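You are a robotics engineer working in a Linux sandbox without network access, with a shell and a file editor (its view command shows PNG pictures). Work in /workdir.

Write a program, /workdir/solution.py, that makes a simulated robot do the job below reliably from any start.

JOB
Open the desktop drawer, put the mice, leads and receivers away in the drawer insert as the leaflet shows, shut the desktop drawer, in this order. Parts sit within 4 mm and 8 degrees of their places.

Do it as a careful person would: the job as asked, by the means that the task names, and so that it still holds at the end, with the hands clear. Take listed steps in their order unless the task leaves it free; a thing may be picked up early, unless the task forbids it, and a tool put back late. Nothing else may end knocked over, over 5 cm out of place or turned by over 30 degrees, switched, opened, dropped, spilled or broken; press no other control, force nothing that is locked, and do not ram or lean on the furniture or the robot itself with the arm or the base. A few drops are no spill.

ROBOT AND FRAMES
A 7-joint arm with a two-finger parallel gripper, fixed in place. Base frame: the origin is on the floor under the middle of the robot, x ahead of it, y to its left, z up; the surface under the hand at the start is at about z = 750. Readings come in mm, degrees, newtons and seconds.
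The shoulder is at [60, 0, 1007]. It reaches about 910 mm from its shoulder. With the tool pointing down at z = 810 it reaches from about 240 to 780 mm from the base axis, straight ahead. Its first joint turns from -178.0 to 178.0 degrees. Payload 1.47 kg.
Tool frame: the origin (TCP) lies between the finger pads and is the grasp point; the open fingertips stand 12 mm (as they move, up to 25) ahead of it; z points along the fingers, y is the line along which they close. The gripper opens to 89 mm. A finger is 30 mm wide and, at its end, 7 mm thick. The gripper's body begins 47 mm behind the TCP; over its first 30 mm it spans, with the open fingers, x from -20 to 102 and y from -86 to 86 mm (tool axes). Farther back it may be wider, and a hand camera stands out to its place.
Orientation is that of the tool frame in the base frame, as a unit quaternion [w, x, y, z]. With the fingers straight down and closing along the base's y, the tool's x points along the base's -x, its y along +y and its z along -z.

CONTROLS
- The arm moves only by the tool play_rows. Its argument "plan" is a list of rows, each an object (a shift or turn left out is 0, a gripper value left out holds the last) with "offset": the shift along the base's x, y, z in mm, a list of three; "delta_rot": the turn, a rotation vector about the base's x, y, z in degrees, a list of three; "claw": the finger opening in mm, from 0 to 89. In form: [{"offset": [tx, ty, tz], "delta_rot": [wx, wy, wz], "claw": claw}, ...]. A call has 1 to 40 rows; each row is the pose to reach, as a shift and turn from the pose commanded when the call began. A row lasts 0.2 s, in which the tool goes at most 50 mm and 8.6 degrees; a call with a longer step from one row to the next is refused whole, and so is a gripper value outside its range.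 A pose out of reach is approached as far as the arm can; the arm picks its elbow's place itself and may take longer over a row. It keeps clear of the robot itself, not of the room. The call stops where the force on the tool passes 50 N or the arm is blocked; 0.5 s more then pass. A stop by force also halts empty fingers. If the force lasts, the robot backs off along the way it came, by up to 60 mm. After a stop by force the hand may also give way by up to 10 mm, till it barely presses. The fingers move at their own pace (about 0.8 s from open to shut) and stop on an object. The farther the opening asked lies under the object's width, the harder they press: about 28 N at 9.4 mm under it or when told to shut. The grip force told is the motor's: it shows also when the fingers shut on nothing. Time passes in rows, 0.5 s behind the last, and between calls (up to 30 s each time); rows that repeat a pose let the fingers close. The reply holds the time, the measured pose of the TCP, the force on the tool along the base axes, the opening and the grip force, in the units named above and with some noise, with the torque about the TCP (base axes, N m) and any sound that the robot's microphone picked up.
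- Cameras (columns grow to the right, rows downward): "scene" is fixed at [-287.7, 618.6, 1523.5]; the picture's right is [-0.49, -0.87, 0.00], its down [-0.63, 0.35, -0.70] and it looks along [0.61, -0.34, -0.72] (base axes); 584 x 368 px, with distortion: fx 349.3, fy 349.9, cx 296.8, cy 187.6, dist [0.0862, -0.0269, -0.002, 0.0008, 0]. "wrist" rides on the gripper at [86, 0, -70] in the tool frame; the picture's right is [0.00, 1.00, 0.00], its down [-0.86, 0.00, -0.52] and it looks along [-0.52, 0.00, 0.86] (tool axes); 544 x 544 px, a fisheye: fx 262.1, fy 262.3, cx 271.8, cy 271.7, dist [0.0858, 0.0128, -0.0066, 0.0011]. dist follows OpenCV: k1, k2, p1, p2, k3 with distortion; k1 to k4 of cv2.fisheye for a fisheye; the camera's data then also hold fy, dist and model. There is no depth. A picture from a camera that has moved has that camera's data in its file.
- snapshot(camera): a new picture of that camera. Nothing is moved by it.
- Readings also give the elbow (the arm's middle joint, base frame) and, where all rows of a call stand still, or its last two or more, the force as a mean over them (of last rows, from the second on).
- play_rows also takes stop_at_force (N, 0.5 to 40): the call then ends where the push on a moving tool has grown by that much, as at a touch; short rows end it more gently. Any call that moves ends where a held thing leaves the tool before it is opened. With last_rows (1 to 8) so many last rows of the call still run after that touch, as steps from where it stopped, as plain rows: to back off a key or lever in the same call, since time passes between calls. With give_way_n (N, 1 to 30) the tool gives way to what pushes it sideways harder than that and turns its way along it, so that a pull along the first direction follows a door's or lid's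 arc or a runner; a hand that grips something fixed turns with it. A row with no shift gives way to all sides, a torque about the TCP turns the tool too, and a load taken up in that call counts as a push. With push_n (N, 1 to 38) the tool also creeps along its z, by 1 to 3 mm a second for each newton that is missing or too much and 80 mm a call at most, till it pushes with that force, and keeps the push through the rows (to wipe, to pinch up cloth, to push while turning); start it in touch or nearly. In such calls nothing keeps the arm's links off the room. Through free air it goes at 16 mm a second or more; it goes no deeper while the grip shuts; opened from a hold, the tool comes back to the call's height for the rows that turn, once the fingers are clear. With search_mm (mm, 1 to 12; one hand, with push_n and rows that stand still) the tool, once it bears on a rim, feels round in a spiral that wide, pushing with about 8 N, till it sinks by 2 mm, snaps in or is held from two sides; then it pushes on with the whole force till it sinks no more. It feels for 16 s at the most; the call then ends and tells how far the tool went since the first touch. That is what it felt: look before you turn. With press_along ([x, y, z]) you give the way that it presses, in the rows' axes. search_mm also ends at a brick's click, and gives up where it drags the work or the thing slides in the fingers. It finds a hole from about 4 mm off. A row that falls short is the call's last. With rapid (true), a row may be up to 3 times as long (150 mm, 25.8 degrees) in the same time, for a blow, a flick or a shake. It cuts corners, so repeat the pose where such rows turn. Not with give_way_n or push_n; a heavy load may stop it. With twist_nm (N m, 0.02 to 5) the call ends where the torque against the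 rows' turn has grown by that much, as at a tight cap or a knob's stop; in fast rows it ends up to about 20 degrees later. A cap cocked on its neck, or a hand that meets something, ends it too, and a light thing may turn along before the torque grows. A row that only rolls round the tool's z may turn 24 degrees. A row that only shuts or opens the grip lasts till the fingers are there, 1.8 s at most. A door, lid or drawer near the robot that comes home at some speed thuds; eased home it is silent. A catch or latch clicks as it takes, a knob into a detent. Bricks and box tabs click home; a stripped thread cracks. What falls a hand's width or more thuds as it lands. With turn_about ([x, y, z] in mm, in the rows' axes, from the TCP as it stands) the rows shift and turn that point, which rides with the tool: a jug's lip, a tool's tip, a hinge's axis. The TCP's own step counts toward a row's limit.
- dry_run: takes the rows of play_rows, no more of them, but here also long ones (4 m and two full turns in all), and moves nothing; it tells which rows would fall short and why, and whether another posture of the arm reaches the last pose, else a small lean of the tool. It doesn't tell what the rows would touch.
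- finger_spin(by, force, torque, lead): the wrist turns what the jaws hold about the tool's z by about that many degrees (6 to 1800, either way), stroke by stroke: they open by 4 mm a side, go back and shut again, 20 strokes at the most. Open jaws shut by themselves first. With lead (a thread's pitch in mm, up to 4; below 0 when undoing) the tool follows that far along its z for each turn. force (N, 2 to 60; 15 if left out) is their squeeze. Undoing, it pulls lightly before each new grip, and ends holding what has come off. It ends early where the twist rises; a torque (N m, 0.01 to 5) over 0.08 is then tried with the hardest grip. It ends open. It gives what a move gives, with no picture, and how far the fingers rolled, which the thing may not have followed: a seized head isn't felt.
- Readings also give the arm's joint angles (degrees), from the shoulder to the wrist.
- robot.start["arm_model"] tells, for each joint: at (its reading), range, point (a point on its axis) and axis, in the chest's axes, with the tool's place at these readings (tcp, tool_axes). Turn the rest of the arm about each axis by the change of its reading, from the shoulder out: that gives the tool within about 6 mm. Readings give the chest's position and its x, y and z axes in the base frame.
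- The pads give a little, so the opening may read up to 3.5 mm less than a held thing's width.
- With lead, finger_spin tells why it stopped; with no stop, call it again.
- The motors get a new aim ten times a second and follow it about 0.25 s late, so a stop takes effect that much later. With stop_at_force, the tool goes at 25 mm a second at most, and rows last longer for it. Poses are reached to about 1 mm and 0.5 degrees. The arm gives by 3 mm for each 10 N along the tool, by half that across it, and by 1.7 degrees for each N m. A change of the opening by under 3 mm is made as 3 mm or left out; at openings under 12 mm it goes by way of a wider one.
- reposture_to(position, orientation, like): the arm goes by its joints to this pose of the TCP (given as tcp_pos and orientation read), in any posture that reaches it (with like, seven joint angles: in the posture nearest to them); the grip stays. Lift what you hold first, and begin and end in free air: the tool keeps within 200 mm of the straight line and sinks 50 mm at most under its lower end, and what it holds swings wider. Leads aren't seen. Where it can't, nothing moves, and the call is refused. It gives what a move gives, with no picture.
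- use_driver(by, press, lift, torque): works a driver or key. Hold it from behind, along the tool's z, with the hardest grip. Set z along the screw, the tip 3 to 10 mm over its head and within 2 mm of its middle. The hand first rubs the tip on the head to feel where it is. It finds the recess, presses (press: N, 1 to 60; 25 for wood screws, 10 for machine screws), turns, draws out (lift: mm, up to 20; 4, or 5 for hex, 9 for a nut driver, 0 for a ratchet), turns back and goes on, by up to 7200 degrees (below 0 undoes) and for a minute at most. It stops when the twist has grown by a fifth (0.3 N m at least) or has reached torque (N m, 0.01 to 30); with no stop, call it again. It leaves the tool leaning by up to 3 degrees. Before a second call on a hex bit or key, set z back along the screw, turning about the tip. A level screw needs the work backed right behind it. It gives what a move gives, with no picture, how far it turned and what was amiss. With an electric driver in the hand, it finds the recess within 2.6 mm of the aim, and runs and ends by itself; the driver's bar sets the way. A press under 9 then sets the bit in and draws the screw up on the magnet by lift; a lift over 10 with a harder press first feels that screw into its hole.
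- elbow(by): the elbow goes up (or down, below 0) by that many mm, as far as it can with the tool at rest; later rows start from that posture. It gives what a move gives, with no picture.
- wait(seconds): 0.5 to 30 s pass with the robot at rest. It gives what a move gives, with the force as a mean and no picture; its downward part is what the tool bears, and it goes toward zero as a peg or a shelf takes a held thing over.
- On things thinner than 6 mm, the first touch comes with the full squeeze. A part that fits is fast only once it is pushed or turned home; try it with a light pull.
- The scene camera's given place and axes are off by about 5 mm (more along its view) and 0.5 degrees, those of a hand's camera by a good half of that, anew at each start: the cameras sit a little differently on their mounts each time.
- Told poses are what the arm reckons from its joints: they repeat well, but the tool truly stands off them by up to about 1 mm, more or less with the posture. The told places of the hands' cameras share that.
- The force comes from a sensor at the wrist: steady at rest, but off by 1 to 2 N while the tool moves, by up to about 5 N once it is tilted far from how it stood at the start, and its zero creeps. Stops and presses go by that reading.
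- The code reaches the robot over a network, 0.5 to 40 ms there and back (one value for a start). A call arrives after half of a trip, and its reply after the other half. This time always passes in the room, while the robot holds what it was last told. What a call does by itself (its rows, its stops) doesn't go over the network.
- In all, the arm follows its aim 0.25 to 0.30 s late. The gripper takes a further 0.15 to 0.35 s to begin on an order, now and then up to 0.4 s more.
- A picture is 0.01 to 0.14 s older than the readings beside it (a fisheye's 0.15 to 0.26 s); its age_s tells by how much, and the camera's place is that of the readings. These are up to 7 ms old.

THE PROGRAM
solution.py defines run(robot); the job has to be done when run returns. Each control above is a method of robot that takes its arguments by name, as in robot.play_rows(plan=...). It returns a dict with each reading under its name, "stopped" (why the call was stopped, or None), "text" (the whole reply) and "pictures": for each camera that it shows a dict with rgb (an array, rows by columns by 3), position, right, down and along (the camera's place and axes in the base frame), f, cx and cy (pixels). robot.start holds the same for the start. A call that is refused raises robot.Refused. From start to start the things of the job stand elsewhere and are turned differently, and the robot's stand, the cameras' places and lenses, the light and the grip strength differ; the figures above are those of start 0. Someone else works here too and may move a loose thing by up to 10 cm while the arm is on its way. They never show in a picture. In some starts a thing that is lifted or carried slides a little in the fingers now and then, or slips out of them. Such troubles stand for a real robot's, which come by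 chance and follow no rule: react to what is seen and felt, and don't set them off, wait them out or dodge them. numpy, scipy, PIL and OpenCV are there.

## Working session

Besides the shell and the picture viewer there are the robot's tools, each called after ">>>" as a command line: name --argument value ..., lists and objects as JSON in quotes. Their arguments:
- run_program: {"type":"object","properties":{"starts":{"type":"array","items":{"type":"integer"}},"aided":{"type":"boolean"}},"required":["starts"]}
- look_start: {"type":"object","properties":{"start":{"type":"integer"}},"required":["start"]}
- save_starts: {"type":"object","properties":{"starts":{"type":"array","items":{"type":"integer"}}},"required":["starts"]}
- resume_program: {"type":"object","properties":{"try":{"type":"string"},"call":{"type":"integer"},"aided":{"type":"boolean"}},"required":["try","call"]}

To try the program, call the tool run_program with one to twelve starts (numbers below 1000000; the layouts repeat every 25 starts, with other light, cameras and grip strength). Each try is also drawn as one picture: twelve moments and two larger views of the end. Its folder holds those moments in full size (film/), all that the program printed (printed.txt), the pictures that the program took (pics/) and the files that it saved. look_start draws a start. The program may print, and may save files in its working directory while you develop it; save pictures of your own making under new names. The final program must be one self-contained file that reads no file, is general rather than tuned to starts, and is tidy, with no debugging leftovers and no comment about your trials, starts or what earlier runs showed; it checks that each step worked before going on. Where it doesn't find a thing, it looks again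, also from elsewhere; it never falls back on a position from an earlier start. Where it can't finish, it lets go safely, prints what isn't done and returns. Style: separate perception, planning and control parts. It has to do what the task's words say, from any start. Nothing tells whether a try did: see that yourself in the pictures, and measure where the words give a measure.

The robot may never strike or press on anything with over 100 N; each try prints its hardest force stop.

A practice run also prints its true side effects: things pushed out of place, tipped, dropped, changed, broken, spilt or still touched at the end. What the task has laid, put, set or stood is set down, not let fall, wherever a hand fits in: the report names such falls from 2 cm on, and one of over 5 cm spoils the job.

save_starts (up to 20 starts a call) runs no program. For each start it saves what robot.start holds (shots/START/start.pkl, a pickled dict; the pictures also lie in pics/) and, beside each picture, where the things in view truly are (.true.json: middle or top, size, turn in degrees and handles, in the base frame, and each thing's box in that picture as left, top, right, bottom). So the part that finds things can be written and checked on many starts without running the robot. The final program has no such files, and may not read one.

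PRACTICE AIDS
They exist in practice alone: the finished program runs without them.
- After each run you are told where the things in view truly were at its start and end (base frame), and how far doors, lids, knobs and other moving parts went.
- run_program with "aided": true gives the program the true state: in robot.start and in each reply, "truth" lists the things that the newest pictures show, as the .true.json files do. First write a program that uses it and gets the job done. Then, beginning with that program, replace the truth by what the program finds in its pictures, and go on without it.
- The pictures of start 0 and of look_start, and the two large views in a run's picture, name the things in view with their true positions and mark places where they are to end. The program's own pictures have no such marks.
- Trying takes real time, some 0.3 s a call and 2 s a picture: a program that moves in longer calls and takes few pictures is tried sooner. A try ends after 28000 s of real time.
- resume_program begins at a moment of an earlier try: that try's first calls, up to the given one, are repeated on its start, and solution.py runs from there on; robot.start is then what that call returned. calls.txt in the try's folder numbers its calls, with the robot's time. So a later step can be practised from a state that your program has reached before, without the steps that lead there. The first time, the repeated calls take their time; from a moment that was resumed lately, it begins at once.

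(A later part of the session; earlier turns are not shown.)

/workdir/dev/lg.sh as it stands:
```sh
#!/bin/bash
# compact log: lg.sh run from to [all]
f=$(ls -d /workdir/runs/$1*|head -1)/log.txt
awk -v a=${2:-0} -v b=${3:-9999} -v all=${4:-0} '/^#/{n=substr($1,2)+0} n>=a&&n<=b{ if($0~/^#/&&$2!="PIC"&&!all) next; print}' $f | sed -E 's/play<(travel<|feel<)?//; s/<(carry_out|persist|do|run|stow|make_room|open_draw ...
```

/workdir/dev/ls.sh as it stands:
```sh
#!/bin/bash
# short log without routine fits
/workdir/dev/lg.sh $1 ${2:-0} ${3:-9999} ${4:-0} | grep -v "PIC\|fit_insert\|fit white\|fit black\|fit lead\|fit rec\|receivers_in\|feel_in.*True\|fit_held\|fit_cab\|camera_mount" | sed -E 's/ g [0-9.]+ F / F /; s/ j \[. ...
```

>>> run_program --starts '[100,101,103,105,108,111]' --aided true

```text
start 100: the program ran to its end; ended at 1626 s after 682 calls; force stops 0; side effects: none; picture: runs/034_start100/film.png
truly, at the start (base frame, mm): desktop drawer middle [532.0, 490.0, 780.0], slid to 0.0 (shut 0.0, open 165.0); white travel mouse middle [81.0, 520.0, 766.0], turned 22.0 degrees; white travel mouse middle [355.0, 370.0, 766.0], turned -63.0 degrees; black travel mouse middle [445.0, 56.0, 766.0], turned 71.0 degrees; black travel mouse middle [740.0, -31.0, 766.0], turned -115.0 degrees; tied lead middle [285.0, 272.0, 758.0], turned 62.0 degrees; white receiver middle [109.0, 405.0, 775.0], turned -37.0 degrees; tied lead middle [505.0, 330.0, 758.0], turned -158.0 degrees; white receiver middle [144.0, 378.0, 775.0], turned -37.0 degrees; receiver stand middle [126.0, 392.0, 760.0], turned -37.0 degrees
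truly, at the end (base frame, mm): desktop drawer middle [429.0, 386.0, 780.0], slid to 146.3 (shut 0.0, open 165.0); white travel mouse middle [245.0, 371.0, 766.0], turned -49.0 degrees; white travel mouse middle [171.0, 606.0, 766.0], turned -61.0 degrees; black travel mouse middle [617.0, 63.0, 766.0], turned -177.0 degrees; black travel mouse middle [457.0, 162.0, 766.0], turned -19.0 degrees; tied lead middle [285.0, 272.0, 758.0], turned 62.0 degrees; white receiver middle [109.0, 405.0, 775.0], turned -37.0 degrees; tied lead middle [399.0, 215.0, 758.0], turned -45.0 degrees; white receiver middle [144.0, 378.0, 775.0], turned -37.0 degrees; drawer insert middle [452.0, 412.0, 769.0], turned -45.0 degrees; leaflet middle [575.0, 533.0, 971.0], turned -45.0 degrees; receiver stand middle [126.0, 392.0, 760.0], turned -37.0 degrees
truly, parts that move: desktop drawer slides from 0 (shut) to 165 (open) mm: 0 at the start, 0 to 165 on the way, 146.3 at the end
#255 Looking again, as the fingers have missed the white mouse.
#290 Looking again, as the fingers have missed the white mouse.
#364 Looking again, as the fingers have missed the white mouse.
#593 Looking again, as the white mouse doesn't go into its place.
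#680 Giving up, as the white mouse doesn't go into its place.
#682 Not done: putting away a white mouse, putting away a white mouse, putting away a black mouse, putting away a black mouse, putting away a lead, putting away a lead, putting away a receiver, putting away a receiver, shutting the drawer.
calls 682 pics 129 cpu 595 wall 2295

start 101: the program ran to its end; ended at 1504 s after 729 calls; force stops 0; side effects: none; picture: runs/034_start101/film.png
truly, at the start (base frame, mm): desktop drawer middle [603.0, 490.0, 780.0], slid to 0.0 (shut 0.0, open 165.0); white travel mouse middle [328.0, 538.0, 766.0], turned -1.0 degrees; white travel mouse middle [458.0, 441.0, 766.0], turned 6.0 degrees; black travel mouse middle [730.0, 123.0, 766.0], turned -175.0 degrees; black travel mouse middle [614.0, 285.0, 766.0], turned -89.0 degrees; tied lead middle [523.0, 368.0, 758.0], turned -46.0 degrees; white receiver middle [176.0, 385.0, 775.0], turned -42.0 degrees; tied lead middle [572.0, 18.0, 758.0], turned 132.0 degrees; white receiver middle [209.0, 356.0, 775.0], turned -42.0 degrees; leaflet middle [646.0, 533.0, 971.0], turned -45.0 degrees; receiver stand middle [193.0, 371.0, 760.0], turned -42.0 degrees
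truly, at the end (base frame, mm): desktop drawer middle [603.0, 490.0, 780.0], slid to 0.0 (shut 0.0, open 165.0); leaflet middle [646.0, 533.0, 971.0], turned -45.0 degrees; receiver stand middle [193.0, 371.0, 760.0], turned -42.0 degrees
truly, parts that move: desktop drawer slides from 0 (shut) to 165 (open) mm: 0 at the start, 0 to 165 on the way, 0 at the end
#729 Everything is put away and the drawer is shut.
calls 729 pics 141 cpu 217 wall 1773

start 103: the program ran to its end; ended at 876 s after 455 calls; force stops 0; side effects: none; picture: runs/034_start103/film.png
truly, at the start (base frame, mm): desktop drawer middle [673.0, -30.0, 780.0], slid to 0.0 (shut 0.0, open 165.0); white travel mouse middle [533.0, 383.0, 766.0], turned -89.0 degrees; white travel mouse middle [424.0, -40.0, 766.0], turned -24.0 degrees; black travel mouse middle [581.0, -458.0, 766.0], turned -8.0 degrees; black travel mouse middle [424.0, -443.0, 766.0], turned 154.0 degrees; tied lead middle [489.0, -195.0, 758.0], turned -146.0 degrees; white receiver middle [348.0, 211.0, 775.0], turned -97.0 degrees; tied lead middle [531.0, 15.0, 758.0], turned 179.0 degrees; white receiver middle [343.0, 168.0, 775.0], turned -97.0 degrees; leaflet middle [734.0, -30.0, 971.0], turned -90.0 degrees; receiver stand middle [346.0, 190.0, 760.0], turned -97.0 degrees
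truly, at the end (base frame, mm): desktop drawer middle [673.0, -30.0, 780.0], slid to -0.0 (shut 0.0, open 165.0); leaflet middle [734.0, -30.0, 971.0], turned -90.0 degrees; receiver stand middle [346.0, 189.0, 760.0], turned -96.0 degrees
truly, parts that move: desktop drawer slides from 0 (shut) to 165 (open) mm: 0 at the start, 0 to 165 on the way, -0 at the end; large binder clip handle turns from 0 (shut) to 32 (open) degrees: -0 at the start, -0 to -0 on the way, -0 at the end
#122 Looking again, as the white mouse has moved.
#455 Everything is put away and the drawer is shut.
calls 455 pics 91 cpu 123 wall 1298

start 105: the program ran to its end; ended at 1456 s after 707 calls; force stops 0; side effects: none; picture: runs/034_start105/film.png
truly, at the start (base frame, mm): desktop drawer middle [673.0, -30.0, 780.0], slid to 0.0 (shut 0.0, open 165.0); white travel mouse middle [489.0, 123.0, 766.0], turned 10.0 degrees; white travel mouse middle [589.0, 426.0, 766.0], turned 124.0 degrees; black travel mouse middle [471.0, -337.0, 766.0], turned 34.0 degrees; black travel mouse middle [471.0, -171.0, 766.0], turned -70.0 degrees; tied lead middle [336.0, -19.0, 758.0], turned 159.0 degrees; white receiver middle [302.0, 195.0, 775.0], turned -96.0 degrees; tied lead middle [347.0, -439.0, 758.0], turned 164.0 degrees; white receiver middle [297.0, 151.0, 775.0], turned -96.0 degrees; receiver stand middle [300.0, 173.0, 760.0], turned -96.0 degrees; leaflet middle [734.0, -30.0, 971.0], turned -90.0 degrees
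truly, at the end (base frame, mm): desktop drawer middle [673.0, -30.0, 780.0], slid to 0.0 (shut 0.0, open 165.0); leaflet middle [734.0, -30.0, 971.0], turned -90.0 degrees; receiver stand middle [299.0, 174.0, 760.0], turned -96.0 degrees
truly, parts that move: desktop drawer slides from 0 (shut) to 165 (open) mm: 0 at the start, 0 to 165 on the way, 0 at the end
#115 Looking again, as the white mouse is no longer where it was.
#707 Everything is put away and the drawer is shut.
calls 707 pics 141 cpu 267 wall 1830

start 108: the program ran to its end; ended at 943 s after 468 calls; force stops 0; side effects: none; picture: runs/034_start108/film.png
truly, at the start (base frame, mm): desktop drawer middle [673.0, -130.0, 780.0], slid to 0.0 (shut 0.0, open 165.0); white travel mouse middle [530.0, -33.0, 766.0], turned 143.0 degrees; white travel mouse middle [403.0, 217.0, 766.0], turned -114.0 degrees; black travel mouse middle [376.0, -217.0, 766.0], turned -53.0 degrees; black travel mouse middle [606.0, -497.0, 766.0], turned 91.0 degrees; tied lead middle [400.0, -77.0, 758.0], turned -87.0 degrees; white receiver middle [381.0, 96.0, 775.0], turned -108.0 degrees; tied lead middle [415.0, -490.0, 758.0], turned -3.0 degrees; white receiver middle [368.0, 54.0, 775.0], turned -108.0 degrees; receiver stand middle [374.0, 75.0, 760.0], turned -108.0 degrees; leaflet middle [737.0, -100.0, 971.0], turned -89.0 degrees
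truly, at the end (base frame, mm): desktop drawer middle [673.0, -130.0, 780.0], slid to 0.0 (shut 0.0, open 165.0); leaflet middle [737.0, -100.0, 971.0], turned -89.0 degrees; receiver stand middle [374.0, 75.0, 760.0], turned -108.0 degrees
truly, parts that move: desktop drawer slides from 0 (shut) to 165 (open) mm: 0 at the start, 0 to 165 on the way, 0 at the end
#45 Looking again, as the white mouse is no longer where it was.
#468 Everything is put away and the drawer is shut.
calls 468 pics 91 cpu 152 wall 1380

start 111: the program ran to its end; ended at 812 s after 348 calls; force stops 0; side effects: none; picture: runs/034_start111/film.png
truly, at the start (base frame, mm): desktop drawer middle [497.0, 525.0, 780.0], slid to 0.0 (shut 0.0, open 165.0); white travel mouse middle [241.0, 459.0, 766.0], turned 135.0 degrees; white travel mouse middle [62.0, 626.0, 766.0], turned 53.0 degrees; black travel mouse middle [531.0, 216.0, 766.0], turned 135.0 degrees; black travel mouse middle [521.0, 47.0, 766.0], turned -43.0 degrees; tied lead middle [657.0, 98.0, 758.0], turned 34.0 degrees; white receiver middle [70.0, 472.0, 775.0], turned -41.0 degrees; tied lead middle [429.0, 284.0, 758.0], turned -46.0 degrees; white receiver middle [103.0, 443.0, 775.0], turned -41.0 degrees
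truly, at the end (base frame, mm): desktop drawer middle [382.0, 410.0, 780.0], slid to 162.4 (shut 0.0, open 165.0); white travel mouse middle [313.0, 521.0, 784.0], turned -45.0 degrees; white travel mouse middle [373.0, 462.0, 784.0], turned -45.0 degrees; black travel mouse middle [135.0, 503.0, 766.0], turned -55.0 degrees; black travel mouse middle [491.0, 342.0, 784.0], turned -45.0 degrees; tied lead middle [657.0, 98.0, 758.0], turned 34.0 degrees; white receiver middle [3.0, 513.0, 766.0], turned -141.0 degrees; tied lead middle [378.0, 237.0, 758.0], turned -45.0 degrees; white receiver middle [102.0, 441.0, 775.0], turned -34.0 degrees; drawer insert middle [407.0, 435.0, 769.0], turned -45.0 degrees; leaflet middle [544.0, 561.0, 971.0], turned -46.0 degrees; receiver stand middle [84.0, 454.0, 760.0], turned -34.0 degrees
truly, parts that move: desktop drawer slides from 0 (shut) to 165 (open) mm: 0 at the start, 0 to 165 on the way, 162.4 at the end
#314 Looking again, as a black mouse is not to be seen.
#345 Giving up, as a black mouse is not to be seen.
#348 Not done: putting away a black mouse, putting away a black mouse, putting away a lead, putting away a lead, putting away a receiver, putting away a receiver, shutting the drawer, putting the receiver stand back.
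calls 348 pics 75 cpu 328 wall 1322
```

```bash
cd /workdir && python dev/ver.py 034_start101 034_start103 034_start105 034_start108 | cut -c1-200; f(){ dev/ls.sh $1 $2 $3 | awk '/DROP/{p=1} p' | grep -v "as drop\|plug_depth -*0" | sed -E 's/ (l|b|r\^0|S)\([0-9,-]*\)//g'; }; f 034_start100
```

```text
034_start101 ins w 1.8 z0.0 0° | w 1.6 z0.0 0° | b 1.3 z0.0 0° | b 0.6 z0.0 0° | l 2.1 z0.0 0° | l 1.6 z0.0 0° | r 1.1 z-0.5 1° | r 0.2 z-0.5 -180°
034_start103 ins w 1.6 z0.0 0° | w 0.2 z0.0 0° | b 1.0 z0.0 0° | b 0.2 z0.0 0° | l 0.2 z0.0 0° | l 1.0 z0.0 0° | r 0.1 z-0.5 0° | r 0.1 z-0.5 0°
034_start105 ins w 2.7 z0.0 0° | w 0.2 z0.0 0° | b 1.2 z0.0 0° | b 0.2 z0.0 0° | l 1.2 z0.0 0° | l 1.0 z0.0 0° | r 0.1 z-0.5 0° | r 0.9 z-0.5 0°
034_start108 ins w 0.2 z0.0 0° | w 0.2 z0.0 0° | b 0.2 z0.0 0° | b 0.2 z0.0 1° | l 1.2 z0.0 0° | l 1.0 z0.0 0° | r 0.1 z-0.5 0° | r 0.1 z-0.5 1°
DROP at [69 -112 143]
 TRUE black [51 -67 36] yaw -33 tilt 163
 SURVEY 11010000 b3^43(44,-64,45) 
> black3 [28 -51 140] -> [160 -230 -0] desk az90 lean6
** Looking again, as the thing slipped out of the fingers.
 TRUE black [28 -34 36] yaw -12 tilt 163
 SURVEY 00000000 w^0(-128,-52,33) w0^2(-44,-52,23) b^8(126,-54,38) b1^
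> black [123 -54 1] -> [180 -230 -0] desk az90 lean11
DROP at [180 -234 79]
 SURVEY 00000000 w^0(-128,-52,32) w0^39(-63,-64,54) b1^
> white0 [-72 -60 61] -> [-360 -185 -45] desk az-90 lean29
** Looking again, as the fingers have missed the white.
 SURVEY 00000000 w0^34(-64,-66,49) w2^4(-93,-139,59) b1
> white0 [-72 -63 63] -> [-360 -185 -45] desk az-90 lean24
** Looking again, as the fingers have missed the white.
 TRUE black [28 -42 36] yaw -12 tilt 164
 SURVEY 00000000 w^1(-44,-59,32) w^0(-128,-60,32) b1^14
> black1 [24 -42 162] -> [360 -185 45] desk az-90 lean20
 TRUE black [362 -184 16] yaw -132 tilt 176
 SURVEY 00000000 w^1(-128,-60,32) w0^46(-60,-76,57) b1(
> white0 [-70 -70 -106] -> [-360 -185 -45] desk az90 lean47
** Looking again, as the fingers have missed the white.
 SURVEY 00000000 w^0(-44,-59,32) w^0(-128,-60,32) b1(36
> white [-128 -59 -0] -> [-120 -230 -0] desk az90 lean10
DROP at [-120 -234 79]
 SURVEY 00000000 w(-118,-229,16) w^0(-44,-59,32) b1(362
> white [-44 -59 0] -> [-340 -110 -0] desk az90 lean10
DROP at [-192 -88 140]
 SURVEY 00000000 w(-118,-229,16) w^0(-172,-60,42) b1(36
> white [-172 -60 -10] -> [-340 -110 -0] desk az90 lean10
DROP at [-340 -114 79]
 SURVEY 00000000 w(-337,-116,16) w(-118,-229,16) b1(362
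> white [-117 -229 -3] -> [-126 -77 -0 ] place az90 lean10
 feel_in white False probes 5 at [1 -1 7]
 feel_in white False probes 5 at [1 -1 7]
 feel_in white False probes 5 at [1 -1 7]
** Looking again, as the white doesn't go into its place.
 SURVEY 00000000 w(-338,-116,16) w(-119,-229,16) b1(362
> white [-118 -229 -3] -> [-126 -77 -0 ] place az90 lean10
 feel_in white False probes 5 at [1 -2 7]
 feel_in white False probes 5 at [1 -1 8 ]
 feel_in white False probes 5 at [1 -1 7]
** Giving up, as the white doesn't go into its place.
** Not done: putting away a white, putting away a white mouse, putting away a black mouse, putting away a black mouse, putting away a lead, putting aw
```

```bash
cd /workdir && dev/ls.sh 034_start111 | awk '/DROP/{p=1} p' | grep -v "as drop\|plug_depth -*0" | sed -E 's/ (l)\([0-9,-]*\)//g'
```

```text
DROP at [126 -81 143]
 SURVEY 11000000 S(-242,-280,10) b(241,-231,16) r^0(-220,-278,26) r^0(-263,-281,26) MISSING
> black [241 -231 0] -> [126 -76 0 ] place az90 lean10
DROP at [-48 -173 237]
 TRUE black [-31 -302 16] yaw 131 tilt 177
 SURVEY 11000000 S(-242,-279,10) r^0(-220,-278,26) r^0(-264,-281,26) b1(-32,-302,16) MISSING
> black1 [-31 -302 128 ] -> [-360 -200 -45] desk az90 lean0
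DROP at [-256 -233 136]
 TRUE black [-239 -213 17] yaw -10 tilt 172
 TRUE white receiver [-265 -283 27] yaw 4 tilt 9
 SURVEY 11000000 S(-242,-280,10) r^0(-220,-278,26) r6^0(-258,-286,28) MISSING
> receiver6 [-257 -286 103] -> [-340 -305 -0] desk az90 lean0
DROP at [-340 -305 77]
 TRUE black [-240 -213 16] yaw -10 tilt 174
 SURVEY 11000000 S(-242,-284,10) r^0(-220,-280,26) r(-341,-298,16) MISSING
** Looking again, as a black is not to be seen.
 SURVEY 11000000 S(-241,-284,10) r^0(-220,-280,26) r(-340,-298,16) MISSING
** Giving up, as a black is not to be seen.
** Not done: putting away a black, putting away a black mouse, putting away a lead, putting away a lead, putting away a receiver, putting away a recei
```

```bash
cd /workdir; ls; wc -l src/*.py; ls dev; ls -d */ | head -50; ls runs 2>/dev/null | tail -12
```

```text
__pycache__
dev
pics
runs
shots
solution.py
src
start0
v
   133 src/a_geometry.py
    66 src/b0_shapes.py
   319 src/b1_models.py
   132 src/c1_vision.py
   109 src/c2_cabinet.py
   292 src/c3_things.py
   132 src/c4_tumbled.py
   427 src/d_planning.py
   143 src/e_control.py
   328 src/f_skills.py
   176 src/g_job.py
  2257 total
ba.py
base.py
build.sh
cam.py
chaos.py
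close.py
collect_survey.py
drop.py
ed.py
ex1.py
ex2.py
ex3.py
ex4.py
ex5.py
feat.py
grip1.py
grip2.py
grip3.py
hook.py
leaf1.py
lg.sh
lib.py
ls.sh
meas.py
meas2.py
mkchaos.sh
mkdrop.sh
mkresume.py
mkscatter.sh
mont.py
old_explore.py
rec.py
scatter.py
shapefit.py
slips.py
smoke.py
spoil.py
src_bak1
src_bak2
src_bak3
src_bak4
summ.py
t1.py
t10.py
t11.py
t12.py
t13.py
t14.py
t15.py
t16.py
t17.py
t18.py
t19.py
t2.py
t20.py
t21.py
t22.py
t23.py
t24.py
t3.py
t4.py
t5.py
t6.py
t7.py
t8.py
t9.py
two.py
ver.py
__pycache__/
dev/
pics/
runs/
shots/
src/
start0/
v/
033_start100
033_start101
033_start103
033_start105
033_start108
033_start111
034_start100
034_start101
034_start103
034_start105
034_start108
034_start111
```

```bash
cd /workdir; cat src/g_job.py src/f_skills.py
```

```text
# ======================================================================================
# The job
# ======================================================================================

MOST_STEPS = 80
MOST_TROUBLES = 20
MOST_IN_A_ROW = 6  # of troubles
AJAR = 60.0        # to here the drawer goes back when something is too close to it to be gripped


class Job:
    """Chooses each step by what is known, and looks at everything anew after a trouble."""

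    def __init__(self, robot):
        self.arm = Arm(robot)
        self.lookout = Lookout(self.arm, Cameras(robot, self.arm))
        self.handler = Handler(self.arm, self.lookout)
        self.world = None
        self.just_surveyed = False
        self.stand_home = None  # where the stand has to go back to

    def do(self):
        troubles = in_a_row = 0
        for _ in range(MOST_STEPS):
            try:
                if in_a_row and self.world and not self.just_surveyed:
                    self.survey()
                step = self.next_step()
                if step is None:
                    return
                step()
                in_a_row = 0
            except Trouble as trouble:
                troubles, in_a_row, self.just_surveyed = troubles + 1, in_a_row + 1, False
                self.handler.free_hand(self.world)
                enough = troubles == MOST_TROUBLES or in_a_row == MOST_IN_A_ROW
                print(f"{'Giving up' if enough else 'Looking again'}, as {trouble}.")
                if enough:
                    return

    def next_step(self):
        world = self.world
        if world is None:
            return self.find_cabinet
        if world.astray():
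            return self.rescue
        if not all(place.filled for place in world.places):
            return self.stow_next if world.cabinet.is_open else self.open_drawer
        if world.cabinet.opened != 0:
            return self.shut_drawer
        return None if self.stand_home is None else self.return_stand

    def find_cabinet(self):
        self.world = self.lookout.find_cabinet()
        self.just_surveyed = True

    def survey(self):
        self.lookout.survey(self.world)
        self.just_surveyed = True

    def carry_out(self, transfer):
        """Do the transfer, and see how a thing that had fallen has come to lie."""
        self.just_surveyed, thing = False, transfer.thing
        had_fallen = thing.kind.standing or thing in self.world.astray()
        if self.handler.carry_out(self.world, transfer) and had_fallen:
            self.survey()

    def move_drawer(self, opened):
        self.just_surveyed = False
        self.handler.move_drawer(self.world, opened)

    def make_room(self, things):
        """Park one of the things, or a neighbour. False if none of them can be."""
        transfer = plan_making_room(self.world, things)
        if transfer is None:
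            return False
        for stand in self.world.all_loose(STAND):
            if self.stand_home is None and stand.box.distance(transfer.thing.middle) < 15:
                self.stand_home = stand.pose
        self.carry_out(transfer)
        return True

    def rescue(self):
        """Lay a thing that is astray on the desk, or make room for that."""
        world, things = self.world, self.world.astray()
        if self.make_room(things):
            return
        inside = [thing for thing in things if world.cabinet.contains(thing.middle)]
        beside = [(thing.box.distance(world.pose_of(place)[:3, 3]), place)
                  for thing in inside for place in world.places if place.filled]
        distance, place = min(beside, key=lambda entry: entry[0], default=(np.inf, None))
        if distance < 90:
            place.filled = False
            world.loose.append(Thing(place.kind, world.pose_of(place)))
        elif not inside and world.cabinet.is_open:
            self.move_drawer(AJAR)
            self.survey()
        else:
            raise Trouble(f"there is no room to grip the {things[0].kind.name}")

    def open_drawer(self):
        """Take one thing out of the drawer's way or, once it is seen to be clear, open the drawer."""
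        world = self.world
        if world.cabinet.opened == 0 and world.missing():
            raise Trouble(f"a {world.missing()[0].name} is not to be seen")
        things = in_the_way(world)
        if things and self.make_room(things):
            return
        if any(blocks_drawer(world.cabinet, thing) for thing in things):
            raise Trouble(f"the {things[0].kind.name} can't be taken out of the drawer's way")
        if not self.just_surveyed:
            self.survey()
            return
        self.move_drawer(DRAWER_TRAVEL)
        self.lookout.check_drawer(world)

    def stow_next(self):
        world = self.world
        kind = next(kind for kind in STOWING_ORDER if world.empty_places(kind))
        things = world.all_loose(kind)
        if not things:
            raise Trouble(f"a {kind.name} is not to be seen")
        transfer = cheapest(plan_stowing(world, thing) for thing in things)
        if transfer:
            self.carry_out(transfer)
        elif not self.make_room(things):
            self.move_drawer(AJAR)

    def shut_drawer(self):
        if not self.world.cabinet.is_open:
            self.move_drawer(DRAWER_TRAVEL)
        self.lookout.check_drawer(self.world)
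        if not all(place.filled for place in self.world.places):
            raise Trouble("not everything sits in its place")
        self.move_drawer(0)

    def return_stand(self):
        for stand in self.world.all_loose(STAND):
            home = self.stand_home
            if gap(stand.pose, home)[1] > 90:
                home = home @ END_FOR_END
            distance, angle = gap(stand.pose, home)
            if distance < 15 and angle < 10:
                self.stand_home = None
                return
            transfer = plan_transfer(self.world, stand, home)
            if transfer:
                self.carry_out(transfer)
                self.survey()
                return
        raise Trouble("the stand can't be put back")

    def withdraw(self):
        if self.world:
            with contextlib.suppress(Trouble):
                Driver(self.arm).go(self.world, vantage(self.world.cabinet, *FRONT_VANTAGE))

    def left_undone(self):
        if self.world is None:
            return ["the whole job"]
        undone = [f"putting away a {place.kind.name}" for place in self.world.places if not place.filled]
        if self.world.cabinet.opened != 0:
            undone.append("shutting the drawer")
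        if self.stand_home is not None:
            undone.append("putting the receiver stand back")
        return undone


def run(robot):
    job = Job(robot)
    job.do()
    job.withdraw()
    undone = job.left_undone()
    print(f"Not done: {', '.join(undone)}." if undone else "Everything is put away and the drawer is shut.")


# ======================================================================================
# Skills: looking round, handling things and working the drawer
# ======================================================================================

# Vantages, in the cabinet's frame: x, y, height, lean.
FRONT_VANTAGE = (0, -190, 300, 35)
DESK_VANTAGES = [[(-320, -170, 290, 14), (0, -190, 290, 14), (320, -170, 290, 14)],
                 [(400, -110, 220, 20), (150, -230, 220, 22),
                  (-150, -230, 220, 22), (-400, -110, 220, 20)]]
TURNING_PLACE = (-60, -170, 240, 0)
DRAWER_VANTAGES = [(-120, -130, 190, 24), (120, -130, 190, 24)]
# Where a thing that doesn't go in is tried next: along the tool's x and y, in units of its play.
PROBES = [(0, 0), (1, 0), (-1, 0), (0, 1), (0, -1), (2, 0), (-2, 0),
          (1, 1), (-1, -1), (1, -1), (-1, 1), (3, 0), (-3, 0)]


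class Driver:
    """Takes the hand from one pose to another, round what is in the room."""

    def __init__(self, arm):
        self.arm = arm

    def go(self, world, goal, load=None):
        arm, swivel = self.arm, swivel_for(goal)
        fit = arm.swivel > 0.7 * swivel if swivel else abs(arm.swivel) < 20 and abs(arm.twist) < 80
        if not (fit or load):
            self.change_posture(world, swivel, load)
        elif not (swivel or past_mast(arm.aim)):
            arm.keep_elbow_up()
        try:
            self.follow_route(world, goal, load)
        except FellShort:
            self.change_posture(world, swivel, load)
            self.follow_route(world, goal, load)

    def change_posture(self, world, swivel, load):
        """Give the arm a fresh posture, high in front of the cabinet, where it has room for that."""
        pose = vantage(world.cabinet, *TURNING_PLACE)
        try:
            self.follow_route(world, pose, load)
        except FellShort:
            self.arm.move(raised(self.arm.aim, max(pose[2, 3] - 50 - self.arm.aim[2, 3], 0)))
        self.arm.reposture(pose, swivel)

    def follow_route(self, world, goal, load):
        arm, room = self.arm, Room(world)
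        legs = room.route(arm.aim, goal, arm.roll, arm.opening, load)
        if legs is None:
            raise Trouble("there is no free way")
        arm.travel(legs[:-1])
        if room.is_free(legs[-1], 7, arm.opening, load):
            arm.move(goal, step=40)
        else:
            arm.creep(goal)


class Lookout:
    """Takes the hand's camera to where it can see, and keeps what is known up to date."""

    def __init__(self, arm, cameras):
        self.arm, self.cameras, self.driver = arm, cameras, Driver(arm)

    def views_from(self, world, vantages):
        poses = [vantage(world.cabinet, *numbers) for numbers in vantages]
        if gap(self.arm.pose, poses[-1])[0] < gap(self.arm.pose, poses[0])[0]:
            poses.reverse()
        views = []
        for pose in poses:
            self.driver.go(world, pose)
            self.arm.open_to(FULL_OPENING)
            views.append(self.cameras.wrist())
        return views

    def leaflet_guesses(self):
        """Where the leaflet may stand: as the fixed camera shows it, then as the hand's does."""
        yield guess_leaflet(self.cameras.scene())
        for heading in (0, 45, 90, -45, -90):
            self.arm.reposture(turn(z=heading) @ shift(400, 0, DESK_HEIGHT + 400) @ pointing_down(0, 60))
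            yield guess_leaflet(self.cameras.wrist())

    def find_cabinet(self):
        """Find the cabinet, read its leaflet and look over the desk. Gives the world."""
        for leaflet, match in self.leaflet_guesses():
            if match < 0.6:
                continue
            world = World(Cabinet(leaflet @ inverse(LEAFLET_FOOT), leaflet), [])
            self.arm.reposture(vantage(world.cabinet, *FRONT_VANTAGE))
            views = self.views_from(world, [FRONT_VANTAGE]) + self.views_from(world, DESK_VANTAGES[0])
            views = self.cameras.calibrate(views)
            leaflet = fit_leaflet(leaflet, views[:1])
            if leaflet is None:
                continue
            pose = fit_cabinet(leaflet @ inverse(LEAFLET_FOOT), views)
            mice = read_leaflet(leaflet, views[0])
            if pose is not None and mice:
                world = World(Cabinet(pose, leaflet), places_for(mice))
                self.survey(world, views)
                return world
        raise Trouble("the cabinet and its leaflet are not to be seen")

    def survey(self, world, views=()):
        """Find all things anew, from further vantages too while any are missing."""
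        fresh = self.check_drawer(world) if world.cabinet.is_open else []
        cabinet, desk, insert = world.cabinet, [], []
        for vantages in DESK_VANTAGES:
            views = views or self.views_from(world, vantages)
            desk += [SurfaceMap(view, cabinet.pose, DESK_STRIP, "desk", cabinet.boxes()) for view in views]
            insert += [SurfaceMap(view, cabinet.insert, INSERT_RANGES, "insert", cabinet.blinds())
                       for view in fresh + views if cabinet.is_open]
            take_stock(world, desk, insert, thorough=vantages is DESK_VANTAGES[-1])
            if not world.missing():
                return
            fresh, views = [], []

    def check_drawer(self, world):
        """See whether what was put into the insert still sits there. Gives the views."""
        views = self.views_from(world, DRAWER_VANTAGES)
        self.locate_insert(world, views, 4, least_seen=0.25)
        for place in world.places:
            place.filled = place.stowed and self.is_seated(world, place, views)
        return views

    @staticmethod
    def locate_insert(world, views, error, blinds=(), least_seen=0.0):
        blinds = [world.cabinet.front_box(), *blinds] + [thing.box.grown(3) for thing in world.things()]
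        fit = fit_insert(world.cabinet.insert, views, error, blinds)
        if fit.support > 0.5 and fit.seen > least_seen:
            world.cabinet = world.cabinet.with_insert_at(fit.pose)

    @staticmethod
    def is_seated(world, place, views):
        kind, pose = place.kind, world.pose_of(place)
        fit = fit_thing(kind, pose, views, 3, "insert", [world.cabinet.front_box()])
        distance, angle = gap(fit.pose, pose)
        square = angle < (20 if kind is RECEIVER else 6)  # a receiver's slot leaves it no play
        return (fit.support > 0.4 and distance < (4.5 if place.filled else 3.5) and square
                and has_marks(kind, fit.pose, views))

    def look_at(self, world, thing):
        """Measure the thing and its neighbours from nearby."""
        view = self.cameras.wrist()
        near = [other for other in world.loose if other.on_desk and gap(other.pose, thing.pose)[0] < 150]
        for other in [other for other in near if other is not thing] + [thing]:
            fit = self.measure(world, other, view, 5 if other in near else 1.5)
            if fit.support > 0.4 and fit.seen > 0.3:
                world.correct(other, fit.pose)
            elif other is thing:
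                raise Trouble(f"the {thing.kind.name} is no longer where it was")
        if thing.kind is LEAD and plug_depth(thing.pose, view, world.cabinet.boxes()) > 1.6:
            thing.kind = LEAD_ON_BACK

    def check_unmoved(self, world, thing):
        """Make sure that the thing is between the open fingers, as far as it shows."""
        fit = self.measure(world, thing, self.cameras.wrist(), 2)
        distance, angle = gap(fit.pose, thing.pose)
        if fit.seen > 0.6 and (fit.support < 0.25 or distance > 5 or 8 < angle < 172):
            raise Trouble(f"the {thing.kind.name} has moved")

    @staticmethod
    def measure(world, thing, view, error):
        blinds = world.cabinet.boxes()[:-1] + [other.box for other in world.without(thing).things()]
        return fit_thing(thing.kind, thing.pose, [view], error, "desk" if thing.on_desk else "insert", blinds)


class Handler:
    """Takes things, carries them and sets them down, and moves the drawer."""

    def __init__(self, arm, lookout):
        self.arm, self.lookout, self.driver = arm, lookout, Driver(arm)

    def carry_out(self, world, transfer):
        """Do the transfer. False if a close look shows that it has to be planned anew."""
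        thing, place = transfer.thing, transfer.place
        transfer = self.reach_for(world, transfer)
        if transfer is None:
            return False
        hold = self.take(world, transfer)
        rest = world.without(thing)
        try:
            if place:
                self.put_into(rest, transfer, hold)
            else:
                self.put_on_desk(rest, transfer)
        except Trouble:
            if self.arm.holds_something and thing.on_desk:
                self.put_on_desk(rest, replace(transfer, goal=thing.pose))
            raise
        world.cabinet, world.loose = rest.cabinet, rest.loose + world.moved(thing, transfer.goal)
        if place:
            place.stowed = True
            if not self.lookout.is_seated(rest, place, [self.lookout.cameras.wrist()]):
                raise Trouble(f"the {thing.kind.name} doesn't sit in its place")
            world.loose, place.filled = rest.loose, True
        return True

    def reach_for(self, world, transfer):
        """Bring the hand over the thing and look at it. Gives the transfer, amended if need be."""
        thing, kind, looked = transfer.thing, transfer.thing.kind, False
        for _ in range(5):
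            empty, loaded = Room(world.without(thing)).ways(thing.pose @ transfer.grip.approach, transfer)
            if not (empty and loaded):
                grips = [transfer.grip] if kind.standing else None
                transfer = plan_transfer(world, thing, transfer.goal, transfer.place, grips)
                if transfer is None:
                    break
                continue
            hover = raised(empty[-1], LOOK_HEIGHT)
            self.arm.open_to(transfer.grip.opening)
            if looked and max(gap(self.arm.pose, hover)) < 12:
                self.arm.move(hover)
                return transfer
            self.driver.go(world, hover)
            if thing not in world.astray():
                self.lookout.look_at(world, thing)
            if thing.kind is not kind:
                break
            looked = True
        return None

    def take(self, world, transfer):
        """Grip the thing and lift it. Gives the tool's pose in its frame."""
        arm, thing, grip = self.arm, transfer.thing, transfer.grip
        tool = thing.pose @ grip.approach
        empty, loaded = Room(world.without(thing)).ways(tool, transfer)
        arm.creep(*empty[:0:-1])
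        if arm.feel(tool, 8, 5) and gap(arm.pose, tool)[0] > 5:
            raise Trouble("the hand has met something")
        if thing.on_desk and thing.kind in (*MICE, LEAD, STAND):
            self.lookout.check_unmoved(world, thing)
        off_x, _, off_z = apply(inverse(tool), arm.pose[:3, 3])
        if not arm.shut_on(None if thing.kind.standing or thing in world.astray() else grip.width):
            raise Trouble(f"the fingers have missed the {thing.kind.name}")
        arm.creep(*loaded[1:], raised(loaded[-1], 15))
        arm.move(raised(loaded[-1], CARRY_HEIGHT))
        return grip.hold @ shift(off_x, 0, off_z)

    def put_on_desk(self, world, transfer):
        arm, grip, kind = self.arm, transfer.grip, transfer.thing.kind
        tool = transfer.goal @ grip.hold
        empty, loaded = (way or [tool] for way in Room(world).ways(tool, transfer))
        self.driver.go(world, raised(loaded[-1], CARRY_HEIGHT), grip.load(kind))
        arm.creep(*loaded[:0:-1])
        if len(loaded) > 1 or not arm.feel(raised(tool, 12), 3, 5):
            arm.feel(raised(tool, -15), 3, 1.5)
        self.let_go(grip.opening, [arm.aim @ inverse(tool) @ pose for pose in empty[1:]])

    def put_into(self, world, transfer, hold):
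        arm, place, kind = self.arm, transfer.place, transfer.thing.kind
        on_place = inverse(world.pose_of(place)) @ transfer.goal
        self.driver.go(world, raised(transfer.goal @ hold, place.depth + HOVER), transfer.grip.load(kind))
        for _ in range(3):
            view = self.lookout.cameras.wrist()
            hold = fit_held(kind, arm.pose, hold, view)
            self.lookout.locate_insert(world, [view], 1.5, [kind.box(arm.pose @ inverse(hold)).grown(1)])
            tool = world.pose_of(place) @ on_place @ hold
            if Room(world).clearance(raised(tool, 3), transfer.grip.width + 10) < 0:
                break
            if self.feel_in(tool, place):
                self.let_go(transfer.grip.width + 10)
                return
            arm.move(raised(arm.aim, HOVER), raised(tool, place.depth + HOVER))
        raise Trouble(f"the {kind.name} doesn't go into its place")

    def feel_in(self, tool, place):
        """Lower the held thing into its place, a little aside each time that it meets the rim."""
        kind, tried, start = place.kind, [], place.depth + 7
        for x, y in PROBES[:kind.probes]:
            aim = shift(*(tool[:3, 0] * x + tool[:3, 1] * y) * (1, 1, 0) * kind.play) @ tool
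            left = self.lower(aim, start)
            if left < kind.sunk:
                return True
            tried.append((left, aim))
            start = max(left, place.depth) + 3
        left, aim = min(tried, key=lambda entry: entry[0])
        return left < place.depth - 2.5 and self.lower(aim, start) < place.depth - 2.5

    def lower(self, aim, start):
        """Feel down to the aim from this height over it. Gives the height at which the hand stops."""
        arm = self.arm
        arm.move(raised(arm.aim, max(aim[2, 3] + start - arm.aim[2, 3], 0)), raised(aim, start))
        arm.feel(raised(aim, -3), 3, 1.5)
        return arm.pose[2, 3] - aim[2, 3]

    def let_go(self, opening, way=()):
        if not self.arm.holds_something:
            raise Slipped("the fingers are empty")
        self.arm.open_to(min(max(opening, self.arm.opening + 8), FULL_OPENING))
        self.arm.creep(*way)
        self.arm.move(raised(self.arm.aim, LOOK_HEIGHT))

    def free_hand(self, world):
        """Set down what the fingers hold, and lift them clear."""
        arm = self.arm
        with contextlib.suppress(Trouble):
            if arm.holds_something:
                arm.feel(raised(arm.pose, DESK_HEIGHT - arm.pose[2, 3]), 4, 4)
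        with contextlib.suppress(Trouble):
            arm.open_to(min(arm.opening + 10, FULL_OPENING))
            if world and arm.pose[2, 3] < DESK_HEIGHT + CABINET_TOP + 40:
                way, _ = Room(World(world.cabinet, [])).way_out(arm.aim, arm.opening)
                way = way or [arm.aim]
                arm.creep(*way[1:], raised(way[-1], LOOK_HEIGHT))

    def move_drawer(self, world, opened):
        """Pull or push the drawer by its handle; at either end, gently up to its stop."""
        arm, start = self.arm, world.cabinet.opened
        tool = handle_grip(world.cabinet)
        arm.open_to(HANDLE_THICKNESS + 20)
        self.driver.go(world, tool @ shift(z=-60))
        arm.creep(tool)
        if not arm.shut_on(HANDLE_THICKNESS):
            raise Trouble("the fingers have missed the handle")
        taken, outward = arm.pose, -world.cabinet.pose[:3, 1]
        to_stop, way = opened in (0, DRAWER_TRAVEL), opened - start
        slack = np.copysign(10, way) * to_stop
        try:
            stopped = (arm.feel(shift(*outward * (way - slack)) @ taken, 9, 5)
                       or to_stop and arm.feel(shift(*outward * (way + slack)) @ taken, 9, 1.5))
        finally:
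            moved = (arm.pose[:3, 3] - taken[:3, 3]) @ outward
            world.cabinet = replace(world.cabinet, opened=start + moved)
        arm.open_to(HANDLE_THICKNESS + 20)
        arm.move(arm.aim @ shift(z=-60))
        if stopped != to_stop or abs(moved - way) > 6:
            raise Trouble("the drawer hasn't gone to where it should")
        world.cabinet = replace(world.cabinet, opened=opened)
```

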